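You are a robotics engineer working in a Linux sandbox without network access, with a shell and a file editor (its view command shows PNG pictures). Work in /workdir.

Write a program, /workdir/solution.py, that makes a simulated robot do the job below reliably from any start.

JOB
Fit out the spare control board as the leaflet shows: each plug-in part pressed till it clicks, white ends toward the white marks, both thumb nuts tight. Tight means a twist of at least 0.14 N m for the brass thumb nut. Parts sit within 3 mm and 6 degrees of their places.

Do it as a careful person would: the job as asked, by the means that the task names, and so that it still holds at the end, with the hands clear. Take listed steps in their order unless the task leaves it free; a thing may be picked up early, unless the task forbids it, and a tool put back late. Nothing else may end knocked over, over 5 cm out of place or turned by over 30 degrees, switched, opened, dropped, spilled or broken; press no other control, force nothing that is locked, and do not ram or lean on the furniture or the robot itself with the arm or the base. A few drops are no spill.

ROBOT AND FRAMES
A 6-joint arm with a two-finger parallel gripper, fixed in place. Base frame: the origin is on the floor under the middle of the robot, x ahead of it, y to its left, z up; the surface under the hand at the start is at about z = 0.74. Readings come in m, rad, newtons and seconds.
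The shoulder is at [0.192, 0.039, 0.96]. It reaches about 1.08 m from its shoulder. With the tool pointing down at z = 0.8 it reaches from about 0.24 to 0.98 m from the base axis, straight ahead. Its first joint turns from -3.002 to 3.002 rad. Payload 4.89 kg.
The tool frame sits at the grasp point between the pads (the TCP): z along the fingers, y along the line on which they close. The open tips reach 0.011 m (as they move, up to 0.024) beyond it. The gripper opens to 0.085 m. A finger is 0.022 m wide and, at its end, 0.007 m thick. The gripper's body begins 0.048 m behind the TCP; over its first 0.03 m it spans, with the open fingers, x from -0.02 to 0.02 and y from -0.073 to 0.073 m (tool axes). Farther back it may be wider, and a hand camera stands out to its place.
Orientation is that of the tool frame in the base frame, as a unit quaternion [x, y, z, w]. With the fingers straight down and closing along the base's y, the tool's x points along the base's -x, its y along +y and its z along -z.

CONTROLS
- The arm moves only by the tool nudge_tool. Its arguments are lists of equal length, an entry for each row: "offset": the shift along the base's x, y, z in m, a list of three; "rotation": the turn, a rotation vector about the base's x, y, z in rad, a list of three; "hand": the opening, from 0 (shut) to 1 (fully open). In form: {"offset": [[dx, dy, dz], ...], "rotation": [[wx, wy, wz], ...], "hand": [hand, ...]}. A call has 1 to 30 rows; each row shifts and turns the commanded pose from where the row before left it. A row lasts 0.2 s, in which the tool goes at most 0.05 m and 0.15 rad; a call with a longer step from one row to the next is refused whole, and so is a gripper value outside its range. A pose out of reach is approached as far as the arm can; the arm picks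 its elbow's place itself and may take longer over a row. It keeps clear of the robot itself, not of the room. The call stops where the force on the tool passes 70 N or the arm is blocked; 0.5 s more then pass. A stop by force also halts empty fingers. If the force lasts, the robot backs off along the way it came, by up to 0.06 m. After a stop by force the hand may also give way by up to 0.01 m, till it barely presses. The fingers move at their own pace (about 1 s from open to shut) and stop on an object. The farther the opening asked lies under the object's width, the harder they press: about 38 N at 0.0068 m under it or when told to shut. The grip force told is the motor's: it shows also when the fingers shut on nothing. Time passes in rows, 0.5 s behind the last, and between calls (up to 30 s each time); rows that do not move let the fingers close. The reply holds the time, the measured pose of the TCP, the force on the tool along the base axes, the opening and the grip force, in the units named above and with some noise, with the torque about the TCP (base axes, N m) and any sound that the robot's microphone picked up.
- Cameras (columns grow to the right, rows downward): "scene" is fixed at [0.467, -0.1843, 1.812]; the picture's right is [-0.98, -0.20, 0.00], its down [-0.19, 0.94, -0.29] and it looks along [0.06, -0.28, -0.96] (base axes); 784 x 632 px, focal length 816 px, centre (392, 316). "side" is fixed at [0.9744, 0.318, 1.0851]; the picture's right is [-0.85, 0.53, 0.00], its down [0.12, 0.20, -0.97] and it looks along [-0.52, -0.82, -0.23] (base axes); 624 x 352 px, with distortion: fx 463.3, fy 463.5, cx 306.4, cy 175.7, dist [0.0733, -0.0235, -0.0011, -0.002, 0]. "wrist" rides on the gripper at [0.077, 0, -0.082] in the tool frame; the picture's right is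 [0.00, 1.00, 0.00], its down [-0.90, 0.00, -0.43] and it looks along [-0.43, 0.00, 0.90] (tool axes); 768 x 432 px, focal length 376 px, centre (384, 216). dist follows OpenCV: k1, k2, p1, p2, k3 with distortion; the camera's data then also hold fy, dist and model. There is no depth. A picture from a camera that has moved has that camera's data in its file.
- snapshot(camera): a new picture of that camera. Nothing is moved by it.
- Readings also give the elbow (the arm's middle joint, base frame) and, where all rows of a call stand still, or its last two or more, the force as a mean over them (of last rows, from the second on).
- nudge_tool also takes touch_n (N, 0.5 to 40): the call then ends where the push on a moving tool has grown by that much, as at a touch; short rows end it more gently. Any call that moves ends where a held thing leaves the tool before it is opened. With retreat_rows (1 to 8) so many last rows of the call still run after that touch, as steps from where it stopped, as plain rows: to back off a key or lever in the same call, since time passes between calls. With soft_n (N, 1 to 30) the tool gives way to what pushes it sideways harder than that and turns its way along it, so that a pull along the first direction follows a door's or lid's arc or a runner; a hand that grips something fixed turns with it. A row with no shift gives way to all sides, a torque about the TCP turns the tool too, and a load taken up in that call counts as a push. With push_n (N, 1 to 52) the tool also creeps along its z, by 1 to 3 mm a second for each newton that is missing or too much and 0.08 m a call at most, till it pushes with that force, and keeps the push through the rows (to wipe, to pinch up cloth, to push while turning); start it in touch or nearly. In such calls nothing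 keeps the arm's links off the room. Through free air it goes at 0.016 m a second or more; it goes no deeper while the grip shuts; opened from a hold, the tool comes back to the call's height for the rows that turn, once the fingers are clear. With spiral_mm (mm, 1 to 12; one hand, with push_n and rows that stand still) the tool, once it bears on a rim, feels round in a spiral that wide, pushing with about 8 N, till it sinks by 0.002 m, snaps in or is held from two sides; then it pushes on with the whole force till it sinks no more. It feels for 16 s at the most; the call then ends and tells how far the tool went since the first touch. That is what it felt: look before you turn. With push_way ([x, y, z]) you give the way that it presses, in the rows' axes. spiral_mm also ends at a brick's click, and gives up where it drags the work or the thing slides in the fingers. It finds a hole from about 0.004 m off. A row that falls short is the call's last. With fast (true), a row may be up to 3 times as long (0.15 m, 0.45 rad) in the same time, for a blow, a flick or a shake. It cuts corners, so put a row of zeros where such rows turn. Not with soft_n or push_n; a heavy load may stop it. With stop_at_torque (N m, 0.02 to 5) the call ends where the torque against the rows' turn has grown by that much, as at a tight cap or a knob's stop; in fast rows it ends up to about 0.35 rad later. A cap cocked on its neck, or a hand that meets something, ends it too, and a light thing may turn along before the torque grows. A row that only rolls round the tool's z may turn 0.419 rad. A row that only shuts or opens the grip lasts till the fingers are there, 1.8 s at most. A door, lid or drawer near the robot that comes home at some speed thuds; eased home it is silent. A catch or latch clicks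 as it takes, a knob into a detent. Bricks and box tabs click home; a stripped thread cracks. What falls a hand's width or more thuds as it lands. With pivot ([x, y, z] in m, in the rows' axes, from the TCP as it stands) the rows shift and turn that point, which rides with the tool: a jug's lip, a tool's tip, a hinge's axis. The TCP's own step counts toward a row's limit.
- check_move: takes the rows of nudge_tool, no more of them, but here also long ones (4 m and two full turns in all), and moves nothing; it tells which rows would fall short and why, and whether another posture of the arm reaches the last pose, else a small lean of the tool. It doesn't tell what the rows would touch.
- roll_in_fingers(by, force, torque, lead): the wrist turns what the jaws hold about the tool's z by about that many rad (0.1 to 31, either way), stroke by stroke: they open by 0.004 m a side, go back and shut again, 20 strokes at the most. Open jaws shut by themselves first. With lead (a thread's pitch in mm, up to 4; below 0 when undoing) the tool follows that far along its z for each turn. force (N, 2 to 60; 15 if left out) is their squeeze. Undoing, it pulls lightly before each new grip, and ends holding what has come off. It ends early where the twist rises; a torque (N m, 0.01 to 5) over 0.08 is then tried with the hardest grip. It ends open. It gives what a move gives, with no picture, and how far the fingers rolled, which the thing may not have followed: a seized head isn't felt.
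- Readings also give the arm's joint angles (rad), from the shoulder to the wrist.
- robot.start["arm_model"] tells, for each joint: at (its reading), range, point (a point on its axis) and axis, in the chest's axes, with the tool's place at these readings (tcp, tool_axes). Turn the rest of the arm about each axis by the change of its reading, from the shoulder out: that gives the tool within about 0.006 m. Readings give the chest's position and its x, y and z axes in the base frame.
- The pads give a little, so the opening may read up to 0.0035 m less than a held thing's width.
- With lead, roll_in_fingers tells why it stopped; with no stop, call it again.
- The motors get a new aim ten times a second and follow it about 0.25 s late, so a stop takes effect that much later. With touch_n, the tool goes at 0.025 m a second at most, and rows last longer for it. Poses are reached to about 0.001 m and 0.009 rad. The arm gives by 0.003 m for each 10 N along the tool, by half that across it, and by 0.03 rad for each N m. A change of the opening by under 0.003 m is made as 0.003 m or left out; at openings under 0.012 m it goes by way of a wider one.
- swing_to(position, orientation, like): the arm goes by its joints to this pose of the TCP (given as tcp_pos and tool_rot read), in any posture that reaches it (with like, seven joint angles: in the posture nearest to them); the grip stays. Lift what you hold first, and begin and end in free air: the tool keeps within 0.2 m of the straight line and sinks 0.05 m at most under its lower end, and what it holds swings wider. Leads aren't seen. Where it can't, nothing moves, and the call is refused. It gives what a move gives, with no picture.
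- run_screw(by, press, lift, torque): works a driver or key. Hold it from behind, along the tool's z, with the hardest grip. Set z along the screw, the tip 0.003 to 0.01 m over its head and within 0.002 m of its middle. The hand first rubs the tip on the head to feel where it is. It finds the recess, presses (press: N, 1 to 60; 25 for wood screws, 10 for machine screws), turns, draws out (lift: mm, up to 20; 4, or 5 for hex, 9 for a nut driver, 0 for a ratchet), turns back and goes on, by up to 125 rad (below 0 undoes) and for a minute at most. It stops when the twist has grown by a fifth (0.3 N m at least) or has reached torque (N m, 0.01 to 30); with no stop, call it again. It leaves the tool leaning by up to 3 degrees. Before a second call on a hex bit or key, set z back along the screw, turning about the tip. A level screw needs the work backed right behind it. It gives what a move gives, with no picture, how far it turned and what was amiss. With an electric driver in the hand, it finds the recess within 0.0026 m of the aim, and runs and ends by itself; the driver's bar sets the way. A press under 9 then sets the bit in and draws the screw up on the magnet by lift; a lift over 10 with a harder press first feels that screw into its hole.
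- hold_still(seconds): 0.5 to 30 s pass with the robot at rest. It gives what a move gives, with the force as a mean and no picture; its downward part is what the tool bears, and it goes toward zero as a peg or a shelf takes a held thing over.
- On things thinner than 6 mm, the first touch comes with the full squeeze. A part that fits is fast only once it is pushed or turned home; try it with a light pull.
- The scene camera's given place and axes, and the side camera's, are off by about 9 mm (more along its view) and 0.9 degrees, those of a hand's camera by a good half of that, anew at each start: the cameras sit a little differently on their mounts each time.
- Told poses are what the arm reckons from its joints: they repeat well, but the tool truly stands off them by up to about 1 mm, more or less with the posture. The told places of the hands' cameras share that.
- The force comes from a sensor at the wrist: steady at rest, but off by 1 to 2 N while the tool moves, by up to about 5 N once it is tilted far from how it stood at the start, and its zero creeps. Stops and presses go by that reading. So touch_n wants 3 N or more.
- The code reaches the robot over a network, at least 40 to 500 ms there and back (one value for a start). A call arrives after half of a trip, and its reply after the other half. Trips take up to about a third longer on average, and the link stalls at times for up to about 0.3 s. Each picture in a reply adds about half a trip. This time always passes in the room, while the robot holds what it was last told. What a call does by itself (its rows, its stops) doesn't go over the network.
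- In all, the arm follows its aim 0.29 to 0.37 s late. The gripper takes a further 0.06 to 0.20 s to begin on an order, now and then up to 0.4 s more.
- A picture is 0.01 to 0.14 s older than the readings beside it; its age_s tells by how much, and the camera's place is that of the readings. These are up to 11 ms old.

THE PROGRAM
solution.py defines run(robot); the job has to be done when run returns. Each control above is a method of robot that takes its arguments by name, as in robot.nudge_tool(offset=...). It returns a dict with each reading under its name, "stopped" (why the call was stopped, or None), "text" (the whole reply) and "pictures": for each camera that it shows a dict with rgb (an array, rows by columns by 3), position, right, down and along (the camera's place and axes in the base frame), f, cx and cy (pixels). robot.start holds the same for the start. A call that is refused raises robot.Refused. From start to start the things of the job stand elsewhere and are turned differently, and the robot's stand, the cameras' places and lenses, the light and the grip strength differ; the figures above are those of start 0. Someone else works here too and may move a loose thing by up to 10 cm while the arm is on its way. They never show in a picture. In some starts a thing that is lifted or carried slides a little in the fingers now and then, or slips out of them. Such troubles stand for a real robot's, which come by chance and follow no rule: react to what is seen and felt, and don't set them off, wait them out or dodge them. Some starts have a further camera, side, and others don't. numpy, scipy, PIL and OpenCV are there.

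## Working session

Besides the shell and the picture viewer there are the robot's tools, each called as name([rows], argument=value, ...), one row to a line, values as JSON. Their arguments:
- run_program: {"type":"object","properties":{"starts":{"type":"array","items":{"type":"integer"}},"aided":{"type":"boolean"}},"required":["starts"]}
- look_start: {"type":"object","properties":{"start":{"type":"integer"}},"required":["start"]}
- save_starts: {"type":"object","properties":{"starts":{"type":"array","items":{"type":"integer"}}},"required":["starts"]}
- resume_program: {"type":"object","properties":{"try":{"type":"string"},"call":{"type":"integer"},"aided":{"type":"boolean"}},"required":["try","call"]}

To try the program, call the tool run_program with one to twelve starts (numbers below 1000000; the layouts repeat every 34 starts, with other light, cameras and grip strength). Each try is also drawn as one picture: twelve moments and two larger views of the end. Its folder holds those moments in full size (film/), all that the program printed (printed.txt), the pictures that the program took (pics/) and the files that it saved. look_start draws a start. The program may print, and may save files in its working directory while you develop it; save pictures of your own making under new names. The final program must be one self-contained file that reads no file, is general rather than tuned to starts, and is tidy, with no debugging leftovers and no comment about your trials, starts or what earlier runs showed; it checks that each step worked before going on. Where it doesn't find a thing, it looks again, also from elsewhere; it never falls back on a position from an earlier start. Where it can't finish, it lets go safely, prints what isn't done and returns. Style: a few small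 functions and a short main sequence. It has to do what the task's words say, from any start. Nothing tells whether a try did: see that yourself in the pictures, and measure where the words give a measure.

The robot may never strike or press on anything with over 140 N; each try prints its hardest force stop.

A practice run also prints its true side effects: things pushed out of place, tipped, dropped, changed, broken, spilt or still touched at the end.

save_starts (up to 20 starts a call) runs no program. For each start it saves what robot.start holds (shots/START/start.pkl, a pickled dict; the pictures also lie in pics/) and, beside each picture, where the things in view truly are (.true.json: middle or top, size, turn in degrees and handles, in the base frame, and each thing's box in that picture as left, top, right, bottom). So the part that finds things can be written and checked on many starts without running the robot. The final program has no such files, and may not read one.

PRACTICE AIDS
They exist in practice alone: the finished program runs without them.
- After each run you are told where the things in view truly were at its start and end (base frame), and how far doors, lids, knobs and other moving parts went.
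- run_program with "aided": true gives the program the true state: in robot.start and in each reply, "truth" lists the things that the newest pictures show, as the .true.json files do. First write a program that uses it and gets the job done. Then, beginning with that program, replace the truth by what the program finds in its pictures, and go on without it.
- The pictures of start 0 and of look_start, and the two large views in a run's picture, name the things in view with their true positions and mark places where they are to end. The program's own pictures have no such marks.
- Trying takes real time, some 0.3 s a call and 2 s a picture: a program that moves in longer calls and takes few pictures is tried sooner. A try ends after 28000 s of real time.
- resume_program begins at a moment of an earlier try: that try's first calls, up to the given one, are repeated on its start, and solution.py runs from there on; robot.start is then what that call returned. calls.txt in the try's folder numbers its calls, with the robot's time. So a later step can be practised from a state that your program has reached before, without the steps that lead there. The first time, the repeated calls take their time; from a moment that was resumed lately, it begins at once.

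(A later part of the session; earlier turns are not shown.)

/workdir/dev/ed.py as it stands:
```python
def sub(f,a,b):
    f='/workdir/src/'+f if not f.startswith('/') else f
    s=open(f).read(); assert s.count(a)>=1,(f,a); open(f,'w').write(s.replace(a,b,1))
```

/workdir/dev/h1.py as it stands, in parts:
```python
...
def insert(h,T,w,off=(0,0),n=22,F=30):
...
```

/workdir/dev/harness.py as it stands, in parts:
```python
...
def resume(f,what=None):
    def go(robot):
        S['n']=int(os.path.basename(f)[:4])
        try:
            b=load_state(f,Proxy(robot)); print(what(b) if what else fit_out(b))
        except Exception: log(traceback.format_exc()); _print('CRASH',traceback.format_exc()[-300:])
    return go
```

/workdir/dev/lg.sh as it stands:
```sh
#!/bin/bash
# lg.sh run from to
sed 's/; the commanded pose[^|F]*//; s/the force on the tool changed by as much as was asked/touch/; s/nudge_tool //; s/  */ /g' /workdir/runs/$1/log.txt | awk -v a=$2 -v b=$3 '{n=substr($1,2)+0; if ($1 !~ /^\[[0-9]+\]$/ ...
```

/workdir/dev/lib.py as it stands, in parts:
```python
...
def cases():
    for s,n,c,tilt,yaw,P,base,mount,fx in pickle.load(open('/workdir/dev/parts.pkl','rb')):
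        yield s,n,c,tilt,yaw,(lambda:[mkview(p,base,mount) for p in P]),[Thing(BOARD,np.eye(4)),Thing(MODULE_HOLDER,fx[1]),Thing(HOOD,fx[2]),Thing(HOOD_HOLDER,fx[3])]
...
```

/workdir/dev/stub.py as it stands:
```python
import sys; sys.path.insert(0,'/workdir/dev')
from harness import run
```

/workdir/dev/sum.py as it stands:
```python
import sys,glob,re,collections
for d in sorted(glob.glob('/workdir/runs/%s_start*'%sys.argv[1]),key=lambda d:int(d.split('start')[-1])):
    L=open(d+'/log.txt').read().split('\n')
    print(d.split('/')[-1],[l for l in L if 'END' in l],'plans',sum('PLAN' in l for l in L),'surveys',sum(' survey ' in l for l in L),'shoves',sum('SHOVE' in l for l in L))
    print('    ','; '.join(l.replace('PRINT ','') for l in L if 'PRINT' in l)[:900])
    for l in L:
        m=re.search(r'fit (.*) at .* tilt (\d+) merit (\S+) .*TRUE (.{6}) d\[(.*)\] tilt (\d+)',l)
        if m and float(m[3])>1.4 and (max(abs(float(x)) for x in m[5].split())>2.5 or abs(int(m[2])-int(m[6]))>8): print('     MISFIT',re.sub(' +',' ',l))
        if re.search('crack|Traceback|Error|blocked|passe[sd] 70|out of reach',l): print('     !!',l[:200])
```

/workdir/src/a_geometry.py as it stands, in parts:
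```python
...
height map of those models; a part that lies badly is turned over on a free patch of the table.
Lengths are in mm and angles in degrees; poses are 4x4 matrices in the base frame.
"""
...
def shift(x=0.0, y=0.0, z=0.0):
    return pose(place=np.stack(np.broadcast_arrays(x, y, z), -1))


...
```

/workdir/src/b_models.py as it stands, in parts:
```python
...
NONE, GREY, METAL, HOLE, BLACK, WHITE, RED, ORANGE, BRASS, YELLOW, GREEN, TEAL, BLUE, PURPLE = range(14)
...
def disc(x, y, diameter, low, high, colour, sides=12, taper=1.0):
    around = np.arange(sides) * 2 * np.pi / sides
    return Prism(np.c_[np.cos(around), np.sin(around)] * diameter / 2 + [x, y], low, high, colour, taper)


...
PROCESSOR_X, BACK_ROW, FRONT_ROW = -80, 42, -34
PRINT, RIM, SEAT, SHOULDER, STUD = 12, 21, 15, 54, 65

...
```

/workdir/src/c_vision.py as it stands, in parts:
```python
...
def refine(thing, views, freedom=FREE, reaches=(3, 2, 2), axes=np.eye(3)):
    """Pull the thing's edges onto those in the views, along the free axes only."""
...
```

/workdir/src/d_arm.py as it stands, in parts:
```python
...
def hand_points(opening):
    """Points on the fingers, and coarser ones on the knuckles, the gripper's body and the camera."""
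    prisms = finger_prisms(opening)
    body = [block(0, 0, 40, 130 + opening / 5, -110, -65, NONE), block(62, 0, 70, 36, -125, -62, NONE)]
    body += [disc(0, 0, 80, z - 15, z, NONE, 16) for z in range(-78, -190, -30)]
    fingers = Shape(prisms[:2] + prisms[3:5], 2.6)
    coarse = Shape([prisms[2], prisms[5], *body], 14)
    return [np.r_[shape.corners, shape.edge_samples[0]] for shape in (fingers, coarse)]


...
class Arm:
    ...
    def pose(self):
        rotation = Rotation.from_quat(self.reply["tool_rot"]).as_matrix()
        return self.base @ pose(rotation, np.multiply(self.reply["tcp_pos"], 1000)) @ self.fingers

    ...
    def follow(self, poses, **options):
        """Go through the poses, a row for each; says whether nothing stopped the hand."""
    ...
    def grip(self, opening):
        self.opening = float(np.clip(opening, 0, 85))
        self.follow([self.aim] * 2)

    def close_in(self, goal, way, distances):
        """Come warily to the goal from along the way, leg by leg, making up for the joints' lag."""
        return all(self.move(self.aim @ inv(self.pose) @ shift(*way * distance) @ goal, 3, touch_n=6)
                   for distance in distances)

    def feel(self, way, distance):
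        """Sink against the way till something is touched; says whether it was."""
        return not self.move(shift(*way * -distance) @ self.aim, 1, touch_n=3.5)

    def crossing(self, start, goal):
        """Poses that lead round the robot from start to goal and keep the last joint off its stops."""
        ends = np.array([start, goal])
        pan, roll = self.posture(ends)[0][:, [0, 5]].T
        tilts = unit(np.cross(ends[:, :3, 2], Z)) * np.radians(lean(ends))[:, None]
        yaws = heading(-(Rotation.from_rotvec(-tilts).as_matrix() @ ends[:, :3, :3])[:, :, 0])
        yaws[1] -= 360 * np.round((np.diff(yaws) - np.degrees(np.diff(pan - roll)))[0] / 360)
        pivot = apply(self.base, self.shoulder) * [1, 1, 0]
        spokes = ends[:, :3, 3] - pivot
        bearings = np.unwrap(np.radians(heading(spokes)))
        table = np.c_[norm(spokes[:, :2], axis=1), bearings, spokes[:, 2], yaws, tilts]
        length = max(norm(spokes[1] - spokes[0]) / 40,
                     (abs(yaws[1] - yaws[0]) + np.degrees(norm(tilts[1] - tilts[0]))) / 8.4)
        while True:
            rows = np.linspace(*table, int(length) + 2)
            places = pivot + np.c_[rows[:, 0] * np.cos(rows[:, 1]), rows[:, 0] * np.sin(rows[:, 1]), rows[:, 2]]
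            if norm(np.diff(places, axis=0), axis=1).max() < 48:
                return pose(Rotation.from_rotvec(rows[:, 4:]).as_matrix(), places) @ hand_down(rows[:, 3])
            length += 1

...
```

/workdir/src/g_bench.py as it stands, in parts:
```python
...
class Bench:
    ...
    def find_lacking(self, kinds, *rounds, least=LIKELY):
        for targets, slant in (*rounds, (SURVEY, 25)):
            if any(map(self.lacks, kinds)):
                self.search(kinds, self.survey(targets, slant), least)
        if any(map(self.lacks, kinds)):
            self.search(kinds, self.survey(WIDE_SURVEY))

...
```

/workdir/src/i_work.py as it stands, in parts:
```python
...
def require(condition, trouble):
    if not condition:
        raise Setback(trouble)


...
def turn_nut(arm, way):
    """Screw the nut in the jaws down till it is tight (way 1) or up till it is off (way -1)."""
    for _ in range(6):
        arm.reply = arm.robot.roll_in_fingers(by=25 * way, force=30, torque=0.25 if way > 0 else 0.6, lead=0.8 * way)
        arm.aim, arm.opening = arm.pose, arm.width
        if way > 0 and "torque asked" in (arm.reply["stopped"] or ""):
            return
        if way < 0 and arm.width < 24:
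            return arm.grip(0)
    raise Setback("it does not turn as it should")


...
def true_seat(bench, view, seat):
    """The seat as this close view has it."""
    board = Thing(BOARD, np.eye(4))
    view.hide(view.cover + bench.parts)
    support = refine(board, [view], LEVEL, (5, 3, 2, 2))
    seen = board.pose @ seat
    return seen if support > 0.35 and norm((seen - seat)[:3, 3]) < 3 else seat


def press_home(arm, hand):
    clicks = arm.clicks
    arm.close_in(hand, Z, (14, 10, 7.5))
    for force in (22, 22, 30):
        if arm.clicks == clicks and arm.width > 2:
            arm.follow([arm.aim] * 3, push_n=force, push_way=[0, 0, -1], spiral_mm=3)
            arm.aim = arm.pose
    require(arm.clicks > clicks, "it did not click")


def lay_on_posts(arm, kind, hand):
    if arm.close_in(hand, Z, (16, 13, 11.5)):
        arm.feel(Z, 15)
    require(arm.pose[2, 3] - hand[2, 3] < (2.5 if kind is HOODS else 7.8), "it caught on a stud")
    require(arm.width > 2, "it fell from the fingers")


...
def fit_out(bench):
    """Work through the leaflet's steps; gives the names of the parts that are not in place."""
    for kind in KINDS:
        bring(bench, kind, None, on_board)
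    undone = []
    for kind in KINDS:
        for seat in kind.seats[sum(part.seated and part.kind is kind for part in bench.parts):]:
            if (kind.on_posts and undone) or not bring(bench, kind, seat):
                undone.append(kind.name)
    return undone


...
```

```bash
cd /workdir && ls runs/018_start2 runs/018_start2/film; cat /tmp/all.txt | head -40; python3 dev/sum.py 018 | cut -c1-700
```

```text
runs/018_start2:
calls.txt
film
film.png
fits
log.txt
ov
pics
printed.txt
solution.py
state

runs/018_start2/film:
00_0s.png
01_49s.png
02_120s.png
03_182s.png
04_270s.png
05_427s.png
06_596s.png
07_917s.png
08_1076s.png
09_1258s.png
10_1621s.png
11_1847s.png
== 0 [0.3454, -0.4979, 1.0709] [0.0, 1.0, -0.001, 0.0] ['scene', 'wrist', 'side'] [0.1924, 0.0388, 0.0] [-0.0, 0.0001, 0.9601]
    blue fuse      [0.604, -0.651, 0.742] 99.0 87 [0.739, 0.745] 
    brass thumb nu [0.518, -0.703, 0.747] -76.0 0 [0.74, 0.754] 
    brass thumb nu [0.616, -0.474, 0.759] 57.0 0 [0.752, 0.766] 
    fuse and hood  [0.348, -0.716, 0.756] -135.0 0 [0.74, 0.772] 
    orange relay   [0.345, -0.421, 0.748] -149.0 90 [0.74, 0.757] 
    orange relay   [0.64, -0.583, 0.75] -83.0 90 [0.74, 0.76] 
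    processor modu [0.436, -0.395, 0.748] -85.0 0 [0.74, 0.756] 
    red fuse       [0.437, -0.687, 0.742] -17.0 87 [0.739, 0.745] 
    stepper driver [0.508, -0.38, 0.748] -121.0 96 [0.739, 0.758] 
    stepper driver [0.614, -0.22, 0.748] 44.0 96 [0.739, 0.758] 
    stepper driver [0.695, -0.555, 0.748] 136.0 96 [0.739, 0.758] 
    stepper driver [0.784, -0.284, 0.748] 79.0 96 [0.739, 0.758] 
    vented hood    [0.327, -0.736, 0.767] -45.0 0 [0.761, 0.774] 
    yellow fuse    [0.476, -0.884, 0.742] 75.0 87 [0.739, 0.745] 
== 1 [0.634, 0.0149, 1.063] [0.0, 1.0, 0.0, 0.001] ['scene', 'wrist', 'side'] [0.0888, 0.135, 0.0] [-0.0001, 0.0, 0.96]
    blue fuse      [0.588, -0.16, 0.742] -166.0 87 [0.739, 0.745] 
    brass thumb nu [0.642, -0.406, 0.747] 149.0 0 [0.74, 0.754] 
    brass thumb nu [0.688, -0.3, 0.747] 54.0 0 [0.74, 0.754] 
    module holder  [0.802, 0.08, 0.747] -90.0 0 [0.74, 0.754] 
    orange relay   [0.768, 0.182, 0.748] -61.0 90 [0.74, 0.757] 
    orange relay   [0.913, 0.175, 0.748] -39.0 90 [0.74, 0.757] 
    processor modu [0.628, -0.04, 0.748] 123.0 0 [0.74, 0.756] 
    red fuse       [0.925, -0.198, 0.742] -167.0 87 [0.739, 0.745] 
    stepper driver [0.696, -0.008, 0.748] -161.0 96 [0.739, 0.758] 
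    stepper driver [0.856, 0.227, 0.748] -104.0 96 [0.739, 0.758] 
    stepper driver [0.925, -0.028, 0.748] 63.0 96 [0.739, 0.758] 
    stepper driver [0.936, -0.144, 0.748] -151.0 96 [0.739, 0.758] 
    vented hood    [0.798, -0.478, 0.767] 0.0 0 [0.761, 0.774] 
    yellow fuse    [0.669, -0.142, 0.742] -1.0 87 [0.739, 0.745] 
== 2 [0.5067, 0.2467, 1.1102] [-0.001, 1.0, 0.0, 0.001] ['scene', 'wrist', 'side'] [0.0274, 0.1341, 0.0] [-0.0001, 0.0, 0.9601]
    blue fuse      [0.413, 0.495, 0.742] -125.0 87 [0.739, 0.745] 
    brass thumb nu [0.598, 0.408, 0.759] -48.0 0 [0.752, 0.766] 
    brass thumb nu [0.74, 0.296, 0.747] -38.0 0 [0.74, 0.754] 
    fuse and hood  [0.601, 0.094, 0.756] -87.0 0 [0.74, 0.772] 
    orange relay   [0.365, 0.355, 0.748] -171.0 90 [0.74, 0.757] 
    orange relay   [0.734, 0.515, 0.748] -115.0 90 [0.74, 0.757] 
    processor modu [0.557, 0.739, 0.748] -179.0 0 [0.74, 0.756] 
    red fuse       [0.546, 0.215, 0.742] 3.0 87 [0.739, 0.745] 
    stepper driver [0.354, 0.462, 0.748] 171.0 96 [0.739, 0.758] 
018_start2 ['[727] END cpu 123 real 918 rss 582'] plans 29 surveys 1 shoves 1
     [519] red fuse: the fingers met something; [532] red fuse: the fingers met something; [545] red fuse: the fingers met something; [727] The board is fitted out.
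018_start3 ['[951] END cpu 150 real 1251 rss 613'] plans 33 surveys 3 shoves 1
     [344] stepper driver: it did not come up; [742] hood: it caught on a stud; [770] hood: it caught on a stud; [845] thumb nut: it was lost on the way; [886] thumb nut: it was lost on the way; [909] thumb nut: it caught on a stud; [951] The board is fitted out.
018_start4 ['[709] END cpu 119 real 918 rss 590'] plans 24 surveys 2 shoves 0
     [454] relay: it has slid in the fingers; [709] The board is fitted out.
018_start5 ['[802] END cpu 132 real 1053 rss 552'] plans 32 surveys 1 shoves 1
     [586] blue fuse: it did not click; [729] thumb nut: it caught on a stud; [759] thumb nut: it caught on a stud; [802] The board is fitted out.
018_start6 ['[788] END cpu 128 real 1109 rss 593'] plans 27 surveys 4 shoves 0
     [388] stepper driver: it was lost on the way; [501] relay: it was lost on the way; [788] The board is fitted out.
018_start7 ['[761] END cpu 133 real 993 rss 587'] plans 31 surveys 1 shoves 4
     [720] thumb nut: it caught on a stud; [761] The board is fitted out.
```

View /workdir/start0/pics/000_side.png

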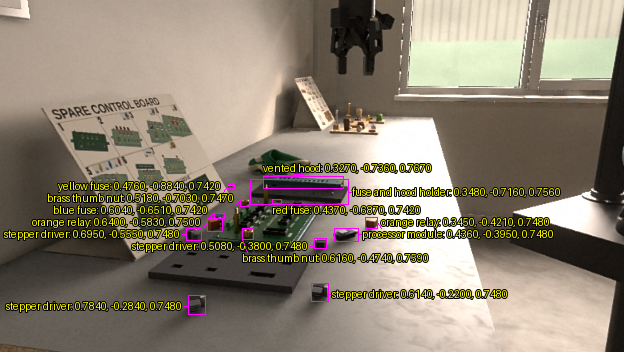

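```bash
cd /workdir && dev/lg.sh 018_start3 715 951 | grep -v "^\[[0-9]*\] *fit" | head -130
```

```text
[715] close_in True miss [0.1 0.3 0.6] 0.2 deg
[716] grip w 19.2 F [2.7 1.8 2.5]
[720] track 0.9 shift [-0.8 0. -0.4] TRUE yellow d[ 0. 0.5 -1.2] tilt 2
[720] seat shift [ 0.3 0.1 -0.3]
[723] close_in True miss [ 0.1 -0.3 0.6] 0.3 deg
[724] the tool went since the first touch: [0.0003, 0.0013, -0.0074]|heard: snap|stopped in row 3: it sank and bears again, or is held from two sides F [2.4 0.5 1.2] w 18.7
[724] press_home at [-1.6 0.3 -0.8]
[728] track 0.3 shift [0.1 0.3 0.1] TRUE yellow d[-0.1 0.7 -0.1] tilt 1
[728] PLAN hood [299. 33. 28.] tilt 0 pick +0 w44+12 -> +0 +12 SEAT [-0. 42.] tip [ 0. -0. -0.5]
[730] track 0.4 shift [ 0.4 0.1 -0. ] TRUE vented d[-0.1 -0.3 -0.7] tilt 0
[734] close_in True miss [0.3 0.5 0.3] 0.3 deg
[735] grip w 43.9 F [1. 0.2 0. ]
[738] track 0.5 shift [ 0.5 -0. 0.2] TRUE vented d[0.2 0.4 0.2] tilt 0
[738] seat shift [ 0.6 0. -0.8]
[741] close_in True miss [-0.1 0.3 0.6] 0.5 deg
[742] stopped in row 4: touch F [1.5 1. 0.1] w 43.9
[742] PRINT hood: it caught on a stud
[746] close_in True miss [-0.2 0.2 0.5] 0.1 deg
[747] stopped in row 2: touch F [1. 0.8 0.8] w 43.9
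[756] PLAN hood [-130. -239. 7.] tilt 0 pick +0 w44+12 -> +0 +12 SEAT [ 0. 42.] tip [-0. 0. 2.5]
[758] track 0.8 shift [-0.2 0.7 0.1] TRUE vented d[-0.3 -0.2 -0.8] tilt 0
[762] close_in True miss [-0.2 -0.1 0.1] 0.4 deg
[763] grip w 43.9 F [ 1. 0.2 -0.3]
[766] track 0.6 shift [ 0.5 -0. 0.3] TRUE vented d[ 0.3 0.2 -0.8] tilt 0
[766] seat shift [ 1.6 -0.2 -0.8]
[769] close_in True miss [0. 0.3 1. ] 0.3 deg
[770] stopped in row 4: touch F [1.1 0.1 1. ] w 43.9
[770] PRINT hood: it caught on a stud
[774] close_in True miss [ 0.5 0.2 -0.1] 0.4 deg
[775] stopped in row 9: touch F [0.5 0. 1. ] w 43.9
[785] PLAN hood [-129. -241. 7.] tilt 0 pick +0 w44+12 -> +0 +12 SEAT [-0. 42.] tip [ 0. -0. 1.]
[787] track 0.7 shift [ 0. -0.7 0. ] TRUE vented d[-0.3 0.9 -0.8] tilt 0
[791] close_in True miss [ 0.1 -0.7 0.1] 0.3 deg
[792] grip w 43.9 F [ 0.9 0.4 -0.1]
[795] track 0.5 shift [ 0.5 -0. -0.2] TRUE vented d[ 0.8 -0.9 0.2] tilt 0
[795] seat shift [-1. 0.4 -0.3]
[798] close_in True miss [ 0.8 0.2 -0.3] 0.2 deg
[799] stopped in row 16: touch F [ 1.2 -0.2 0.9] w 43.9
[799] lay_on_posts at [0.5 0.5 0.6]
[808] PLAN thumb nut [ 110. -138. 7.] tilt 0 pick +0 w22+12 -> +0 +12 SEAT [-95. 42.] tip [-0. -0. 3.]
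[810] track 0.8 shift [-0.7 0.5 -0.1] TRUE brass d[ 0.6 -0.1 0.5] tilt 0
[814] close_in True miss [-0.1 0.2 0.1] 0.3 deg
[815] grip w 21.6 F [ 0.8 -0.1 0.4]
[819] track 0.1 shift [-0.1 0. -0.1] TRUE brass d[0.3 0.6 0.3] tilt 1
[819] seat shift [-1.1 -0.7 -0.7]
[822] close_in True miss [ 0.5 -0.4 -0.5] 0.3 deg
[823] stopped in row 8: touch F [1.2 0.1 0.3] w 21.6
[823] lay_on_posts at [ 0.3 -0.4 5.7]
[824] roll_in_fingers fingers rolled: 16.406|strokes: 6 F [ 0.7 -0.3 -0.6] w 32.4
[825] roll_in_fingers fingers rolled: 15.708|strokes: 6 F [1. 0.3 0. ] w 32.4
[826] roll_in_fingers fingers rolled: 5.288|strokes: 4|stopped: the twist at the wrist rose to the torque asked for F [0.2 0.1 0.3] w 32.4
[835] PLAN thumb nut [ -8. -269. 7.] tilt 0 pick +0 w22+12 -> +0 +12 SEAT [95. 42.] tip [-0. 0. 3.]
[838] track 0.5 shift [-0.4 0.2 -0.1] TRUE brass d[0.5 0.4 0.3] tilt 0
[842] close_in True miss [-0. -0.1 0.4] 0.5 deg
[843] grip w 21.6 F [ 1.2 -0.2 0.6]
[845] heard: thud|stopped in row 14: the held thing left the tool F [0. 0.8 0.2] w 0.0
[845] PRINT thumb nut: it was lost on the way
[854] PLAN thumb nut [ 10. -186. 11.] tilt 89 pick -20 w22+12 -> +70 +12 rest0 [ 10. -200.] tip [ 4.9 -0. 13.6]
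[857] track 0.8 shift [-0.5 0.5 0.2] TRUE brass d[ 0.9 0.3 -0.2] tilt 90
[861] close_in True miss [ 0.8 -0. 0.5] 0.2 deg
[862] grip w 21.1 F [ 0.1 -1.7 -1.6]
[865] track 0.3 shift [ 0.2 -0.1 0.2] TRUE brass d[ 0.3 -0.2 -0.2] tilt 0
[867] close_in True miss [-0.4 0. 0.2] 0.4 deg
[868] stopped in row 8: touch F [4.7 0.7 5.4] w 21.1
[877] PLAN thumb nut [ 10. -201. 7.] tilt 0 pick +0 w22+12 -> +0 +12 SEAT [95. 42.] tip [-0. -0. 3.]
[879] track 0.2 shift [-0. 0.2 0. ] TRUE brass d[-0.4 -0.2 0.2] tilt 0
[883] close_in True miss [-0.4 -0.3 -0.5] 0.3 deg
[884] grip w 21.6 F [0.4 0.6 0.7]
[886] stopped in row 6: the held thing left the tool F [ 0.4 0.9 -0.2] w 0.0
[886] PRINT thumb nut: it was lost on the way
[895] PLAN thumb nut [ 8. -203. 7.] tilt 0 pick +0 w22+12 -> +0 +12 SEAT [95. 42.] tip [-0. 0. 3.]
[897] track 0.3 shift [-0.2 -0.2 -0. ] TRUE brass d[-0.1 0.5 0.3] tilt 0
[901] close_in True miss [ 0.7 -0.4 -0.5] 0.4 deg
[902] grip w 22.1 F [0.7 0.6 0.6]
[905] track 0.5 shift [-0.5 0. -0.2] TRUE brass d[0.4 0.5 0.1] tilt 0
[905] seat shift [-0.1 0.6 -0.8]
[908] close_in True miss [ 0.3 -0.7 -0.6] 0.3 deg
[909] stopped in row 7: touch F [ 0.8 1.1 -0.3] w 22.1
[909] PRINT thumb nut: it caught on a stud
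[913] close_in True miss [-0.4 -0.5 -0.2] 0.7 deg
[914] stopped in row 8: touch F [0.8 0.3 0.5] w 22.1
[924] PLAN thumb nut [ 38. -201. 7.] tilt 0 pick +0 w22+12 -> +0 +12 SEAT [95. 42.] tip [-0. 0. 3.]
[926] track 0.8 shift [ 0.5 -0.6 -0. ] TRUE brass d[-0.7 1. 0.3] tilt 0
[930] close_in True miss [ 0.4 -0.4 -0.5] 0.4 deg
[931] grip w 22.1 F [-0.2 0.4 0.3]
[934] track 0.2 shift [ 0.1 -0. 0.1] TRUE brass d[-0.1 0.9 0.4] tilt 1
[934] seat shift [ 0.2 0.5 -0.8]
[937] close_in True miss [-0.8 -0.5 0.1] 0.3 deg
[938] stopped in row 8: touch F [0.5 0.7 0.6] w 22.1
[938] lay_on_posts at [-1.1 -0.3 6.3]
[939] roll_in_fingers fingers rolled: 16.581|strokes: 6 F [0.3 0.2 0.5] w 33.6
[940] roll_in_fingers fingers rolled: 15.708|strokes: 6 F [1. 0.5 0. ] w 32.4
[941] roll_in_fingers fingers rolled: 7.348|strokes: 7|stopped: the twist at the wrist rose to the torque asked for F [0.4 0.2 0.4] w 32.4
[951] PRINT The board is fitted out.
[951] END cpu 150 real 1251 rss 613
```

```bash
cd /workdir && dev/lg.sh 018_start5 560 802 | head -120
```

```text
[569] fit blue fuse at [-109.1 -239.5 2.2] tilt 87 merit 4.16 off 6 TRUE blue f d[-0.1 -0.4 -0.1] tilt 87
[569] PLAN blue fuse [-109. -239. 2.] tilt 87 pick +66 w19+12 -> -20 +12 SEAT [ 83. -34.] tip [-8.5 -0. 9.2]
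[571] track 0.5 shift [-0.1 0.5 -0.1] TRUE blue f d[ 0.1 -0.8 -0. ] tilt 87
[574] close_in True miss [-0. -0.1 0.2] 0.2 deg
[575] stopped in row 7: touch F [2.6 3.1 1. ] w 31.2
[577] grip w 19.2 F [2.5 3.1 0.3]
[580] track 0.1 shift [ 0.1 0. -0.1] TRUE blue f d[-0.7 0.1 0.2] tilt 1
[580] seat shift [ 0.4 0.2 -0.7]
[583] close_in True miss [-0.5 0.3 -0.1] 0.2 deg
[584] the tool went since the first touch: [-0.0032, -0.0046, -0.0034] F [ 3. -5.5 9.2] w 19.2
[585] the tool went since the first touch: [0.0064, -0.0033, -0.0024]|stopped in row 3: it sank and bears again, or is held from two sides F [0.6 0.7 2.3] w 19.2
[586] the tool went since the first touch: [-0.0011, -0.0004, 0.0003]|stopped in row 3: it sank and bears again, or is held from two sides F [ 1.8 -0.2 1.4] w 19.2
[586] PRINT blue fuse: it did not click
[590] close_in True miss [ 0.7 -0.5 1.2] 0.2 deg
[591] stopped in row 4: touch F [ 2.2 -0.5 0. ] w 19.2
[600] fit blue fuse at [ 44.8 -257.2 2.2] tilt 86 merit 4.02 off 5 TRUE blue f d[ 0.1 -0.3 -0.2] tilt 87
[600] PLAN blue fuse [ 45. -257. 2.] tilt 86 pick +66 w19+12 -> -20 +12 SEAT [ 83. -34.] tip [-8.5 -0. 9.2]
[602] track 0.3 shift [ 0.1 -0.3 0.1] TRUE blue f d[ 0. -0. -0.3] tilt 87
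[605] close_in True miss [0.4 0.1 0.6] 0.4 deg
[606] stopped in row 7: touch F [ 2.2 -0.6 -0.3] w 32.1
[608] grip w 19.2 F [ 1.8 -0.8 -0.5]
[611] track 0.1 shift [ 0.1 0. -0.1] TRUE blue f d[-0.4 0.6 0.5] tilt 1
[611] seat shift [ 0.3 0.2 -0.4]
[614] close_in True miss [-0.1 0.2 0. ] 0.2 deg
[615] the tool went since the first touch: [-0.0006, -0.0041, -0.0087]|heard: snap|stopped in row 3: it sank and bears again, or is held from two sides F [0. 0.6 1.8] w 19.2
[615] press_home at [ 4.1 -0.2 -3.2]
[619] track 0.5 shift [ 0.3 0.3 -0.3] TRUE blue f d[-0.8 -0.7 0.1] tilt 1
[619] PLAN yellow fuse [130. 116. 2.] tilt 87 pick -3 w19+12 -> -3 +12 rest87 [ 58. -265.] tip [ 1.5 -0. 15.3]
[621] track 0.2 shift [ 0.2 0.1 -0. ] TRUE yellow d[-0.8 -0.3 -0.1] tilt 87
[624] close_in True miss [-0.3 0. -0.5] 0.3 deg
[625] stopped in row 8: touch F [0.3 0.1 0.9] w 31.2
[627] grip w 19.2 F [ 0. -0.1 0.1]
[630] track 0.8 shift [-0.6 0.3 0.4] TRUE yellow d[ 0.9 -0.3 0.6] tilt 87
[632] close_in True miss [ 0.6 0.2 -0.5] 0.3 deg
[633] stopped in row 8: touch F [ 0.5 -0.2 1.1] w 19.2
[643] fit yellow fuse at [ 51.2 -259.9 2.2] tilt 86 merit 3.79 off 6 TRUE yellow d[-0.3 -0.6 -0.2] tilt 87
[643] PLAN yellow fuse [ 51. -260. 2.] tilt 86 pick +66 w19+12 -> -20 +12 SEAT [110. -34.] tip [-8.5 -0. 9.2]
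[645] track 0.5 shift [ 0.2 0.4 -0.1] TRUE yellow d[-0.5 -1. -0.1] tilt 87
[648] close_in True miss [ 0.2 -0. -0. ] 0.3 deg
[649] stopped in row 7: touch F [3. 1.4 1. ] w 31.2
[651] grip w 19.2 F [3. 1.7 0.2]
[654] track 0.1 shift [ 0.1 0. -0.1] TRUE yellow d[-0.5 -0.9 0.3] tilt 0
[654] seat shift [-0. 0.3 -0.7]
[657] close_in True miss [0.3 0.8 0.4] 0.5 deg
[658] the tool went since the first touch: [-0.0022, 0.0, -0.0032]|stopped in row 3: it sank and bears again, or is held from two sides F [ 1.1 0.1 -0.7] w 19.2
[659] the tool went since the first touch: [0.0004, -0.0008, -0.0069]|heard: snap|stopped in row 3: it sank and bears again, or is held from two sides F [ 0.7 -0.6 -0.2] w 19.2
[659] press_home at [ 1.2 -0.9 -4. ]
[663] track 0.6 shift [ 0.2 0.4 -0.3] TRUE yellow d[-0.8 -0.8 0.1] tilt 0
[663] PLAN hood [286. -70. 27.] tilt 0 pick +0 w44+12 -> +0 +12 SEAT [-0. 42.] tip [ 0. -0. -0.5]
[665] track 0.3 shift [ 0.1 -0.3 -0.1] TRUE vented d[-0.9 -0.9 -0.4] tilt 0
[669] close_in True miss [-0.2 0.1 0. ] 0.3 deg
[670] grip w 44.0 F [ 0.5 -0.2 0.2]
[673] track 0.7 shift [ 0.6 0. -0.3] TRUE vented d[ 0.3 -0.3 0.1] tilt 0
[673] seat shift [-0.1 -0. -0.3]
[676] close_in True miss [-0.1 0.2 -0.1] 0.3 deg
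[677] stopped in row 16: touch F [ 0.5 -0.2 0.3] w 44.0
[677] lay_on_posts at [-0.1 -0. -0.1]
[686] fit hood at [ 0.1 42.6 49.3] tilt 0 merit 3.06 off 31 TRUE vented d[-0.7 -0.2 -0.2] tilt 0
[686] PLAN thumb nut [ 16. -130. 7.] tilt 0 pick +0 w22+12 -> +0 +12 SEAT [-95. 42.] tip [ 0. -0. 3.]
[689] track 0.6 shift [-0.5 0.1 -0.2] TRUE brass d[ 0.3 -0.8 0.5] tilt 0
[693] close_in True miss [1. 0.1 0.2] 0.1 deg
[694] grip w 21.1 F [0.7 0.2 0.8]
[697] track 0.2 shift [0.2 0. 0.1] TRUE brass d[0. 0.7 0.3] tilt 1
[697] seat shift [-0.8 0.1 -0.9]
[700] close_in True miss [ 0.4 -0.7 -0.3] 0.4 deg
[701] stopped in row 9: touch F [-0.2 -0.1 0.8] w 21.1
[701] lay_on_posts at [-0.1 -1.2 5.5]
[702] roll_in_fingers fingers rolled: 16.406|strokes: 6 F [ 0.2 -0.1 0.1] w 32.3
[703] roll_in_fingers fingers rolled: 15.708|strokes: 6 F [ 0.2 -0.1 0.3] w 32.3
[704] roll_in_fingers fingers rolled: 5.323|strokes: 4|stopped: the twist at the wrist rose to the torque asked for F [0.5 0.4 0.4] w 32.3
[713] fit thumb nut at [-95.4 41.9 62.8] tilt 0 merit 4.69 off 4 TRUE brass d[-0.2 -0.7 0.4] tilt 0
[713] PLAN thumb nut [217. 140. 7.] tilt 0 pick +0 w22+12 -> +0 +12 SEAT [95. 42.] tip [-0. 0. 3.]
[716] track 0.5 shift [ 0.1 0.4 -0.2] TRUE brass d[-0.5 -1.2 0.5] tilt 0
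[720] close_in True miss [-0.2 0.2 -0.3] 0.1 deg
[721] grip w 21.6 F [0.3 0. 0.8]
[725] track 0.9 shift [0.8 0. 0.4] TRUE brass d[0.6 0.5 0.3] tilt 0
[725] seat shift [-0. 0.6 -0.6]
[728] close_in True miss [-0.2 -0.3 0.1] 0.4 deg
[729] stopped in row 7: touch F [0. 0.7 0.7] w 21.6
[729] PRINT thumb nut: it caught on a stud
[733] close_in True miss [ 0.5 -0.1 0.1] 0.4 deg
[734] stopped in row 8: touch F [0.5 0.6 1. ] w 21.6
[743] fit thumb nut at [ 40.7 -199.8 6.8] tilt 0 merit 5.32 off 0 TRUE brass d[ 0.1 -0.7 0.2] tilt 0
[743] PLAN thumb nut [ 41. -200. 7.] tilt 0 pick +0 w22+12 -> +0 +12 SEAT [95. 42.] tip [-0. 0. 3.]
[746] track 0.5 shift [ 0.2 0.4 -0.2] TRUE brass d[-0.1 -1.1 0.4] tilt 0
[750] close_in True miss [0.1 0.4 0.6] 0.2 deg
[751] grip w 22.0 F [0.4 0.4 0.5]
[755] track 0.6 shift [0.5 0. 0.2] TRUE brass d[ 0.3 -0.1 0.7] tilt 0
[755] seat shift [ 0. 0.5 -0.7]
[758] close_in True miss [ 0. -0.6 -0.6] 0.5 deg
[759] stopped in row 7: touch F [0. 1.7 0.6] w 22.0
[759] PRINT thumb nut: it caught on a stud
[764] close_in True miss [-0.2 -0.2 -0.2] 0.2 deg
[765] stopped in row 8: touch F [0.4 0.6 0.7] w 22.0
[774] fit thumb nut at [ 40. -200.1 6.8] tilt 0 merit 5.38 off 0 TRUE brass d[-0.2 -0.5 0.2] tilt 0
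[774] PLAN thumb nut [ 40. -200. 7.] tilt 0 pick +0 w22+12 -> +0 +12 SEAT [95. 42.] tip [ 0. -0. 3.]
[777] track 0.6 shift [ 0.5 -0.1 -0.2] TRUE brass d[-0.8 -0.4 0.5] tilt 0
[781] close_in True miss [-0. -0.1 0.2] 0.6 deg
[782] grip w 22.0 F [0.3 0.5 1.1]
[785] track 0.2 shift [ 0.1 -0. 0.1] TRUE brass d[-0.3 0.3 0.4] tilt 1
[785] seat shift [-0. 0.4 -0.7]
[788] close_in True miss [-0. -0.4 -0.5] 0.4 deg
[789] stopped in row 7: touch F [ 0.1 0.7 -0.2] w 22.0
[789] lay_on_posts at [-0.2 -0.5 7.3]
[790] roll_in_fingers fingers rolled: 16.581|strokes: 6 F [0.4 0.3 0. ] w 34.0
[791] roll_in_fingers fingers rolled: 15.708|strokes: 6 F [ 0.7 0.6 -0.1] w 33.6
[792] roll_in_fingers fingers rolled: 6.667|strokes: 5|stopped: the twist at the wrist rose to the torque asked for F [0.4 0.2 0.6] w 32.8
[801] fit thumb nut at [94.7 42.2 62.7] tilt 0 merit 4.51 off 4 TRUE brass d[-0.4 -0.7 0.3] tilt 0
[802] PRINT The board is fitted out.
[802] END cpu 132 real 1053 rss 552
```

```bash
cd /workdir && cat > /tmp/e1.py <<'EOF'
import sys; sys.path.insert(0,'/workdir/dev')
from ed import sub
sub('a_geometry.py','poses are 4x4 matrices in the base frame.','poses are 4x4 matrices in the frame of the board.')
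sub('d_arm.py','''    body += [disc(0, 0, 80, z - 15, z, NONE, 16) for z in range(-78, -190, -30)]
''','''    body += [disc(0, 0, 108 if z > -100 else 84, z - 15, z, NONE, 16) for z in range(-84, -190, -30)]
''')
sub('d_arm.py','''    def crossing(self''','''    def press(self, force, spiral):
        """Push straight down, feeling round for the way in."""
        self.follow([self.aim] * 3, push_n=force, push_way=[0, 0, -1], spiral_mm=spiral)
        self.aim = self.pose

    def crossing(self''')
sub('i_work.py','''        if arm.clicks == clicks and arm.width > 2:
            arm.follow([arm.aim] * 3, push_n=force, push_way=[0, 0, -1], spiral_mm=3)
            arm.aim = arm.pose
''','''        if arm.clicks == clicks and arm.width > 2 and norm((arm.pose - hand)[:2, 3]) < 4:
            arm.press(force, 3)
''')
sub('i_work.py','''    if arm.close_in(hand, Z, (16, 13, 11.5)):
        arm.feel(Z, 15)
    require(arm.pose[2, 3] - hand[2, 3] < (2.5 if kind is HOODS else 7.8), "it caught on a stud")
''','''    expected = hand[2, 3] + (0 if kind is HOODS else THREAD)
    if arm.close_in(hand, Z, (16, 13, 11.5)):
        arm.feel(Z, 15)
    if arm.pose[2, 3] > expected + 2:
        arm.press(8, 2.5)
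    require(arm.pose[2, 3] < expected + 3, "it caught on a stud")
''')
sub('b_models.py','PRINT, RIM, SEAT, SHOULDER, STUD = 12, 21, 15, 54, 65','PRINT, RIM, SEAT, SHOULDER, STUD, THREAD = 12, 21, 15, 54, 65, 5.3')
sub('i_work.py','''    support = refine(board, [view], LEVEL, (5, 3, 2, 2))
    seen = board.pose @ seat
    return seen if support > 0.35 and norm((seen - seat)[:3, 3]) < 3 else seat
''','''    support = refine(board, [view], LEVEL, (5, 3, 2, 2))
    off = (board.pose @ seat - seat)[:3, 3]
    return shift(*off[:2] * 0.6) @ seat if support > 0.35 and norm(off) < 3 else seat
''')
sub('i_work.py','''        if way < 0 and arm.width < 24:
            return arm.grip(0)
''','''        if arm.width < 24:
            require(way < 0 and arm.width > 19, "it is not on the stud")
            return arm.grip(0)
''')
sub('i_work.py','''    for kind in KINDS:
        for seat in kind.seats[''','''    for kind in KINDS:
        bench.find_lacking([kind], (SURVEY, 12))
        for seat in kind.seats[''')
EOF
python3 /tmp/e1.py && cat > solution.py <<'EOF'
import sys; sys.path.insert(0,'/workdir/dev')
from harness import resume
run=resume('/workdir/runs/018_start5/state/0713.pkl')
EOF
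ls runs/018_start5/state | tail -5
```

```text
0663.pkl
0686.pkl
0713.pkl
0743.pkl
0774.pkl
```

resume_program(try="018_start5", call=713, aided=true)

```text
start 5: the program ran to its end; ended at 1947 s after 29 calls; force stops 0; side effects: none; picture: runs/021_start5/film.png
truly, at the start (base frame, m): vented hood middle [0.686, 0.054, 0.767], turned -6.0 degrees; stepper driver middle [0.905, 0.55, 0.748], turned 91.0 degrees; stepper driver middle [0.612, 0.508, 0.748], turned -170.0 degrees; stepper driver middle [0.536, 0.416, 0.748], turned 34.0 degrees; stepper driver middle [0.768, 0.677, 0.748], turned 100.0 degrees; processor module middle [0.62, 0.379, 0.748], turned 93.0 degrees; orange relay middle [0.71, 0.686, 0.748], turned -156.0 degrees; orange relay middle [0.556, 0.629, 0.748], turned -99.0 degrees; red fuse middle [0.901, 0.385, 0.742], turned -25.0 degrees; blue fuse middle [0.854, 0.404, 0.742], turned -167.0 degrees; yellow fuse middle [0.873, 0.21, 0.742], turned -122.0 degrees; brass thumb nut middle [0.896, 0.123, 0.747], turned -79.0 degrees; brass thumb nut middle [0.627, 0.324, 0.747], turned -113.0 degrees
truly, at the end (base frame, m): vented hood middle [0.799, 0.34, 0.789], turned 90.0 degrees; stepper driver middle [0.799, 0.283, 0.768], turned -90.0 degrees; stepper driver middle [0.799, 0.397, 0.768], turned -90.0 degrees; stepper driver middle [0.799, 0.359, 0.768], turned -90.0 degrees; stepper driver middle [0.799, 0.321, 0.768], turned -90.0 degrees; processor module middle [0.723, 0.42, 0.763], turned -90.0 degrees; orange relay middle [0.723, 0.362, 0.769], turned 90.0 degrees; orange relay middle [0.723, 0.322, 0.769], turned 90.0 degrees; red fuse middle [0.723, 0.284, 0.764], turned -90.0 degrees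; blue fuse middle [0.723, 0.257, 0.764], turned -90.0 degrees; yellow fuse middle [0.723, 0.23, 0.764], turned -90.0 degrees; brass thumb nut middle [0.799, 0.245, 0.803], turned 22.0 degrees; brass thumb nut middle [0.799, 0.435, 0.803], turned -102.0 degrees; fuse and hood holder middle [0.689, 0.082, 0.756], turned -96.0 degrees; control board leaflet middle [1.034, 0.381, 0.873], turned -90.0 degrees; module holder middle [0.752, 0.58, 0.747], turned -90.0 degrees
truly, parts that move: light switch rocker turns from -7 (shut) to 7 (open) degrees: 7 at the start, 7 to 7 on the way, 7 at the end
[]
```

```bash
cd /workdir && dev/lg.sh 021_start5 0 1000; cp dev/stub.py solution.py
```

```text
[713] PLAN thumb nut [217. 140. 7.] tilt 0 pick +0 w22+12 -> +0 +12 SEAT [95. 42.] tip [-0. 0. 3.]
[716] track 0.6 shift [ 0.2 0.6 -0.3] TRUE brass d[-0.6 -1.3 0.6] tilt 0
[720] close_in True miss [ 0.4 -0.8 -0.2] 0.2 deg
[721] grip w 21.6 F [0.6 0.3 0.6]
[725] track 1.2 shift [1.1 0. 0.5] TRUE brass d[0.5 0.6 0.1] tilt 0
[725] seat shift [-0. 0.2 0. ]
[728] close_in True miss [-0.6 0.6 0.2] 0.2 deg
[729] stopped in row 7: touch F [-0.2 0.5 0.4] w 21.6
[730] the tool went since the first touch: [-0.0012, 0.0001, -0.0031]|stopped in row 3: it sank and bears again, or is held from two sides F [1.3 0.3 1.5] w 21.1
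[730] lay_on_posts at [-1.2 -0.9 4.7]
[731] roll_in_fingers fingers rolled: 16.581|strokes: 6 F [0.4 0.4 0.6] w 32.3
[732] roll_in_fingers fingers rolled: 15.708|strokes: 6 F [0. 0.4 0.1] w 32.3
[733] roll_in_fingers fingers rolled: 5.323|strokes: 4|stopped: the twist at the wrist rose to the torque asked for F [0.3 0.6 0.3] w 32.8
[742] fit thumb nut at [94.8 42.2 62.7] tilt 0 merit 4.39 off 4 TRUE brass d[-0.5 -0.7 0.3] tilt 0
[742] PRINT []
```

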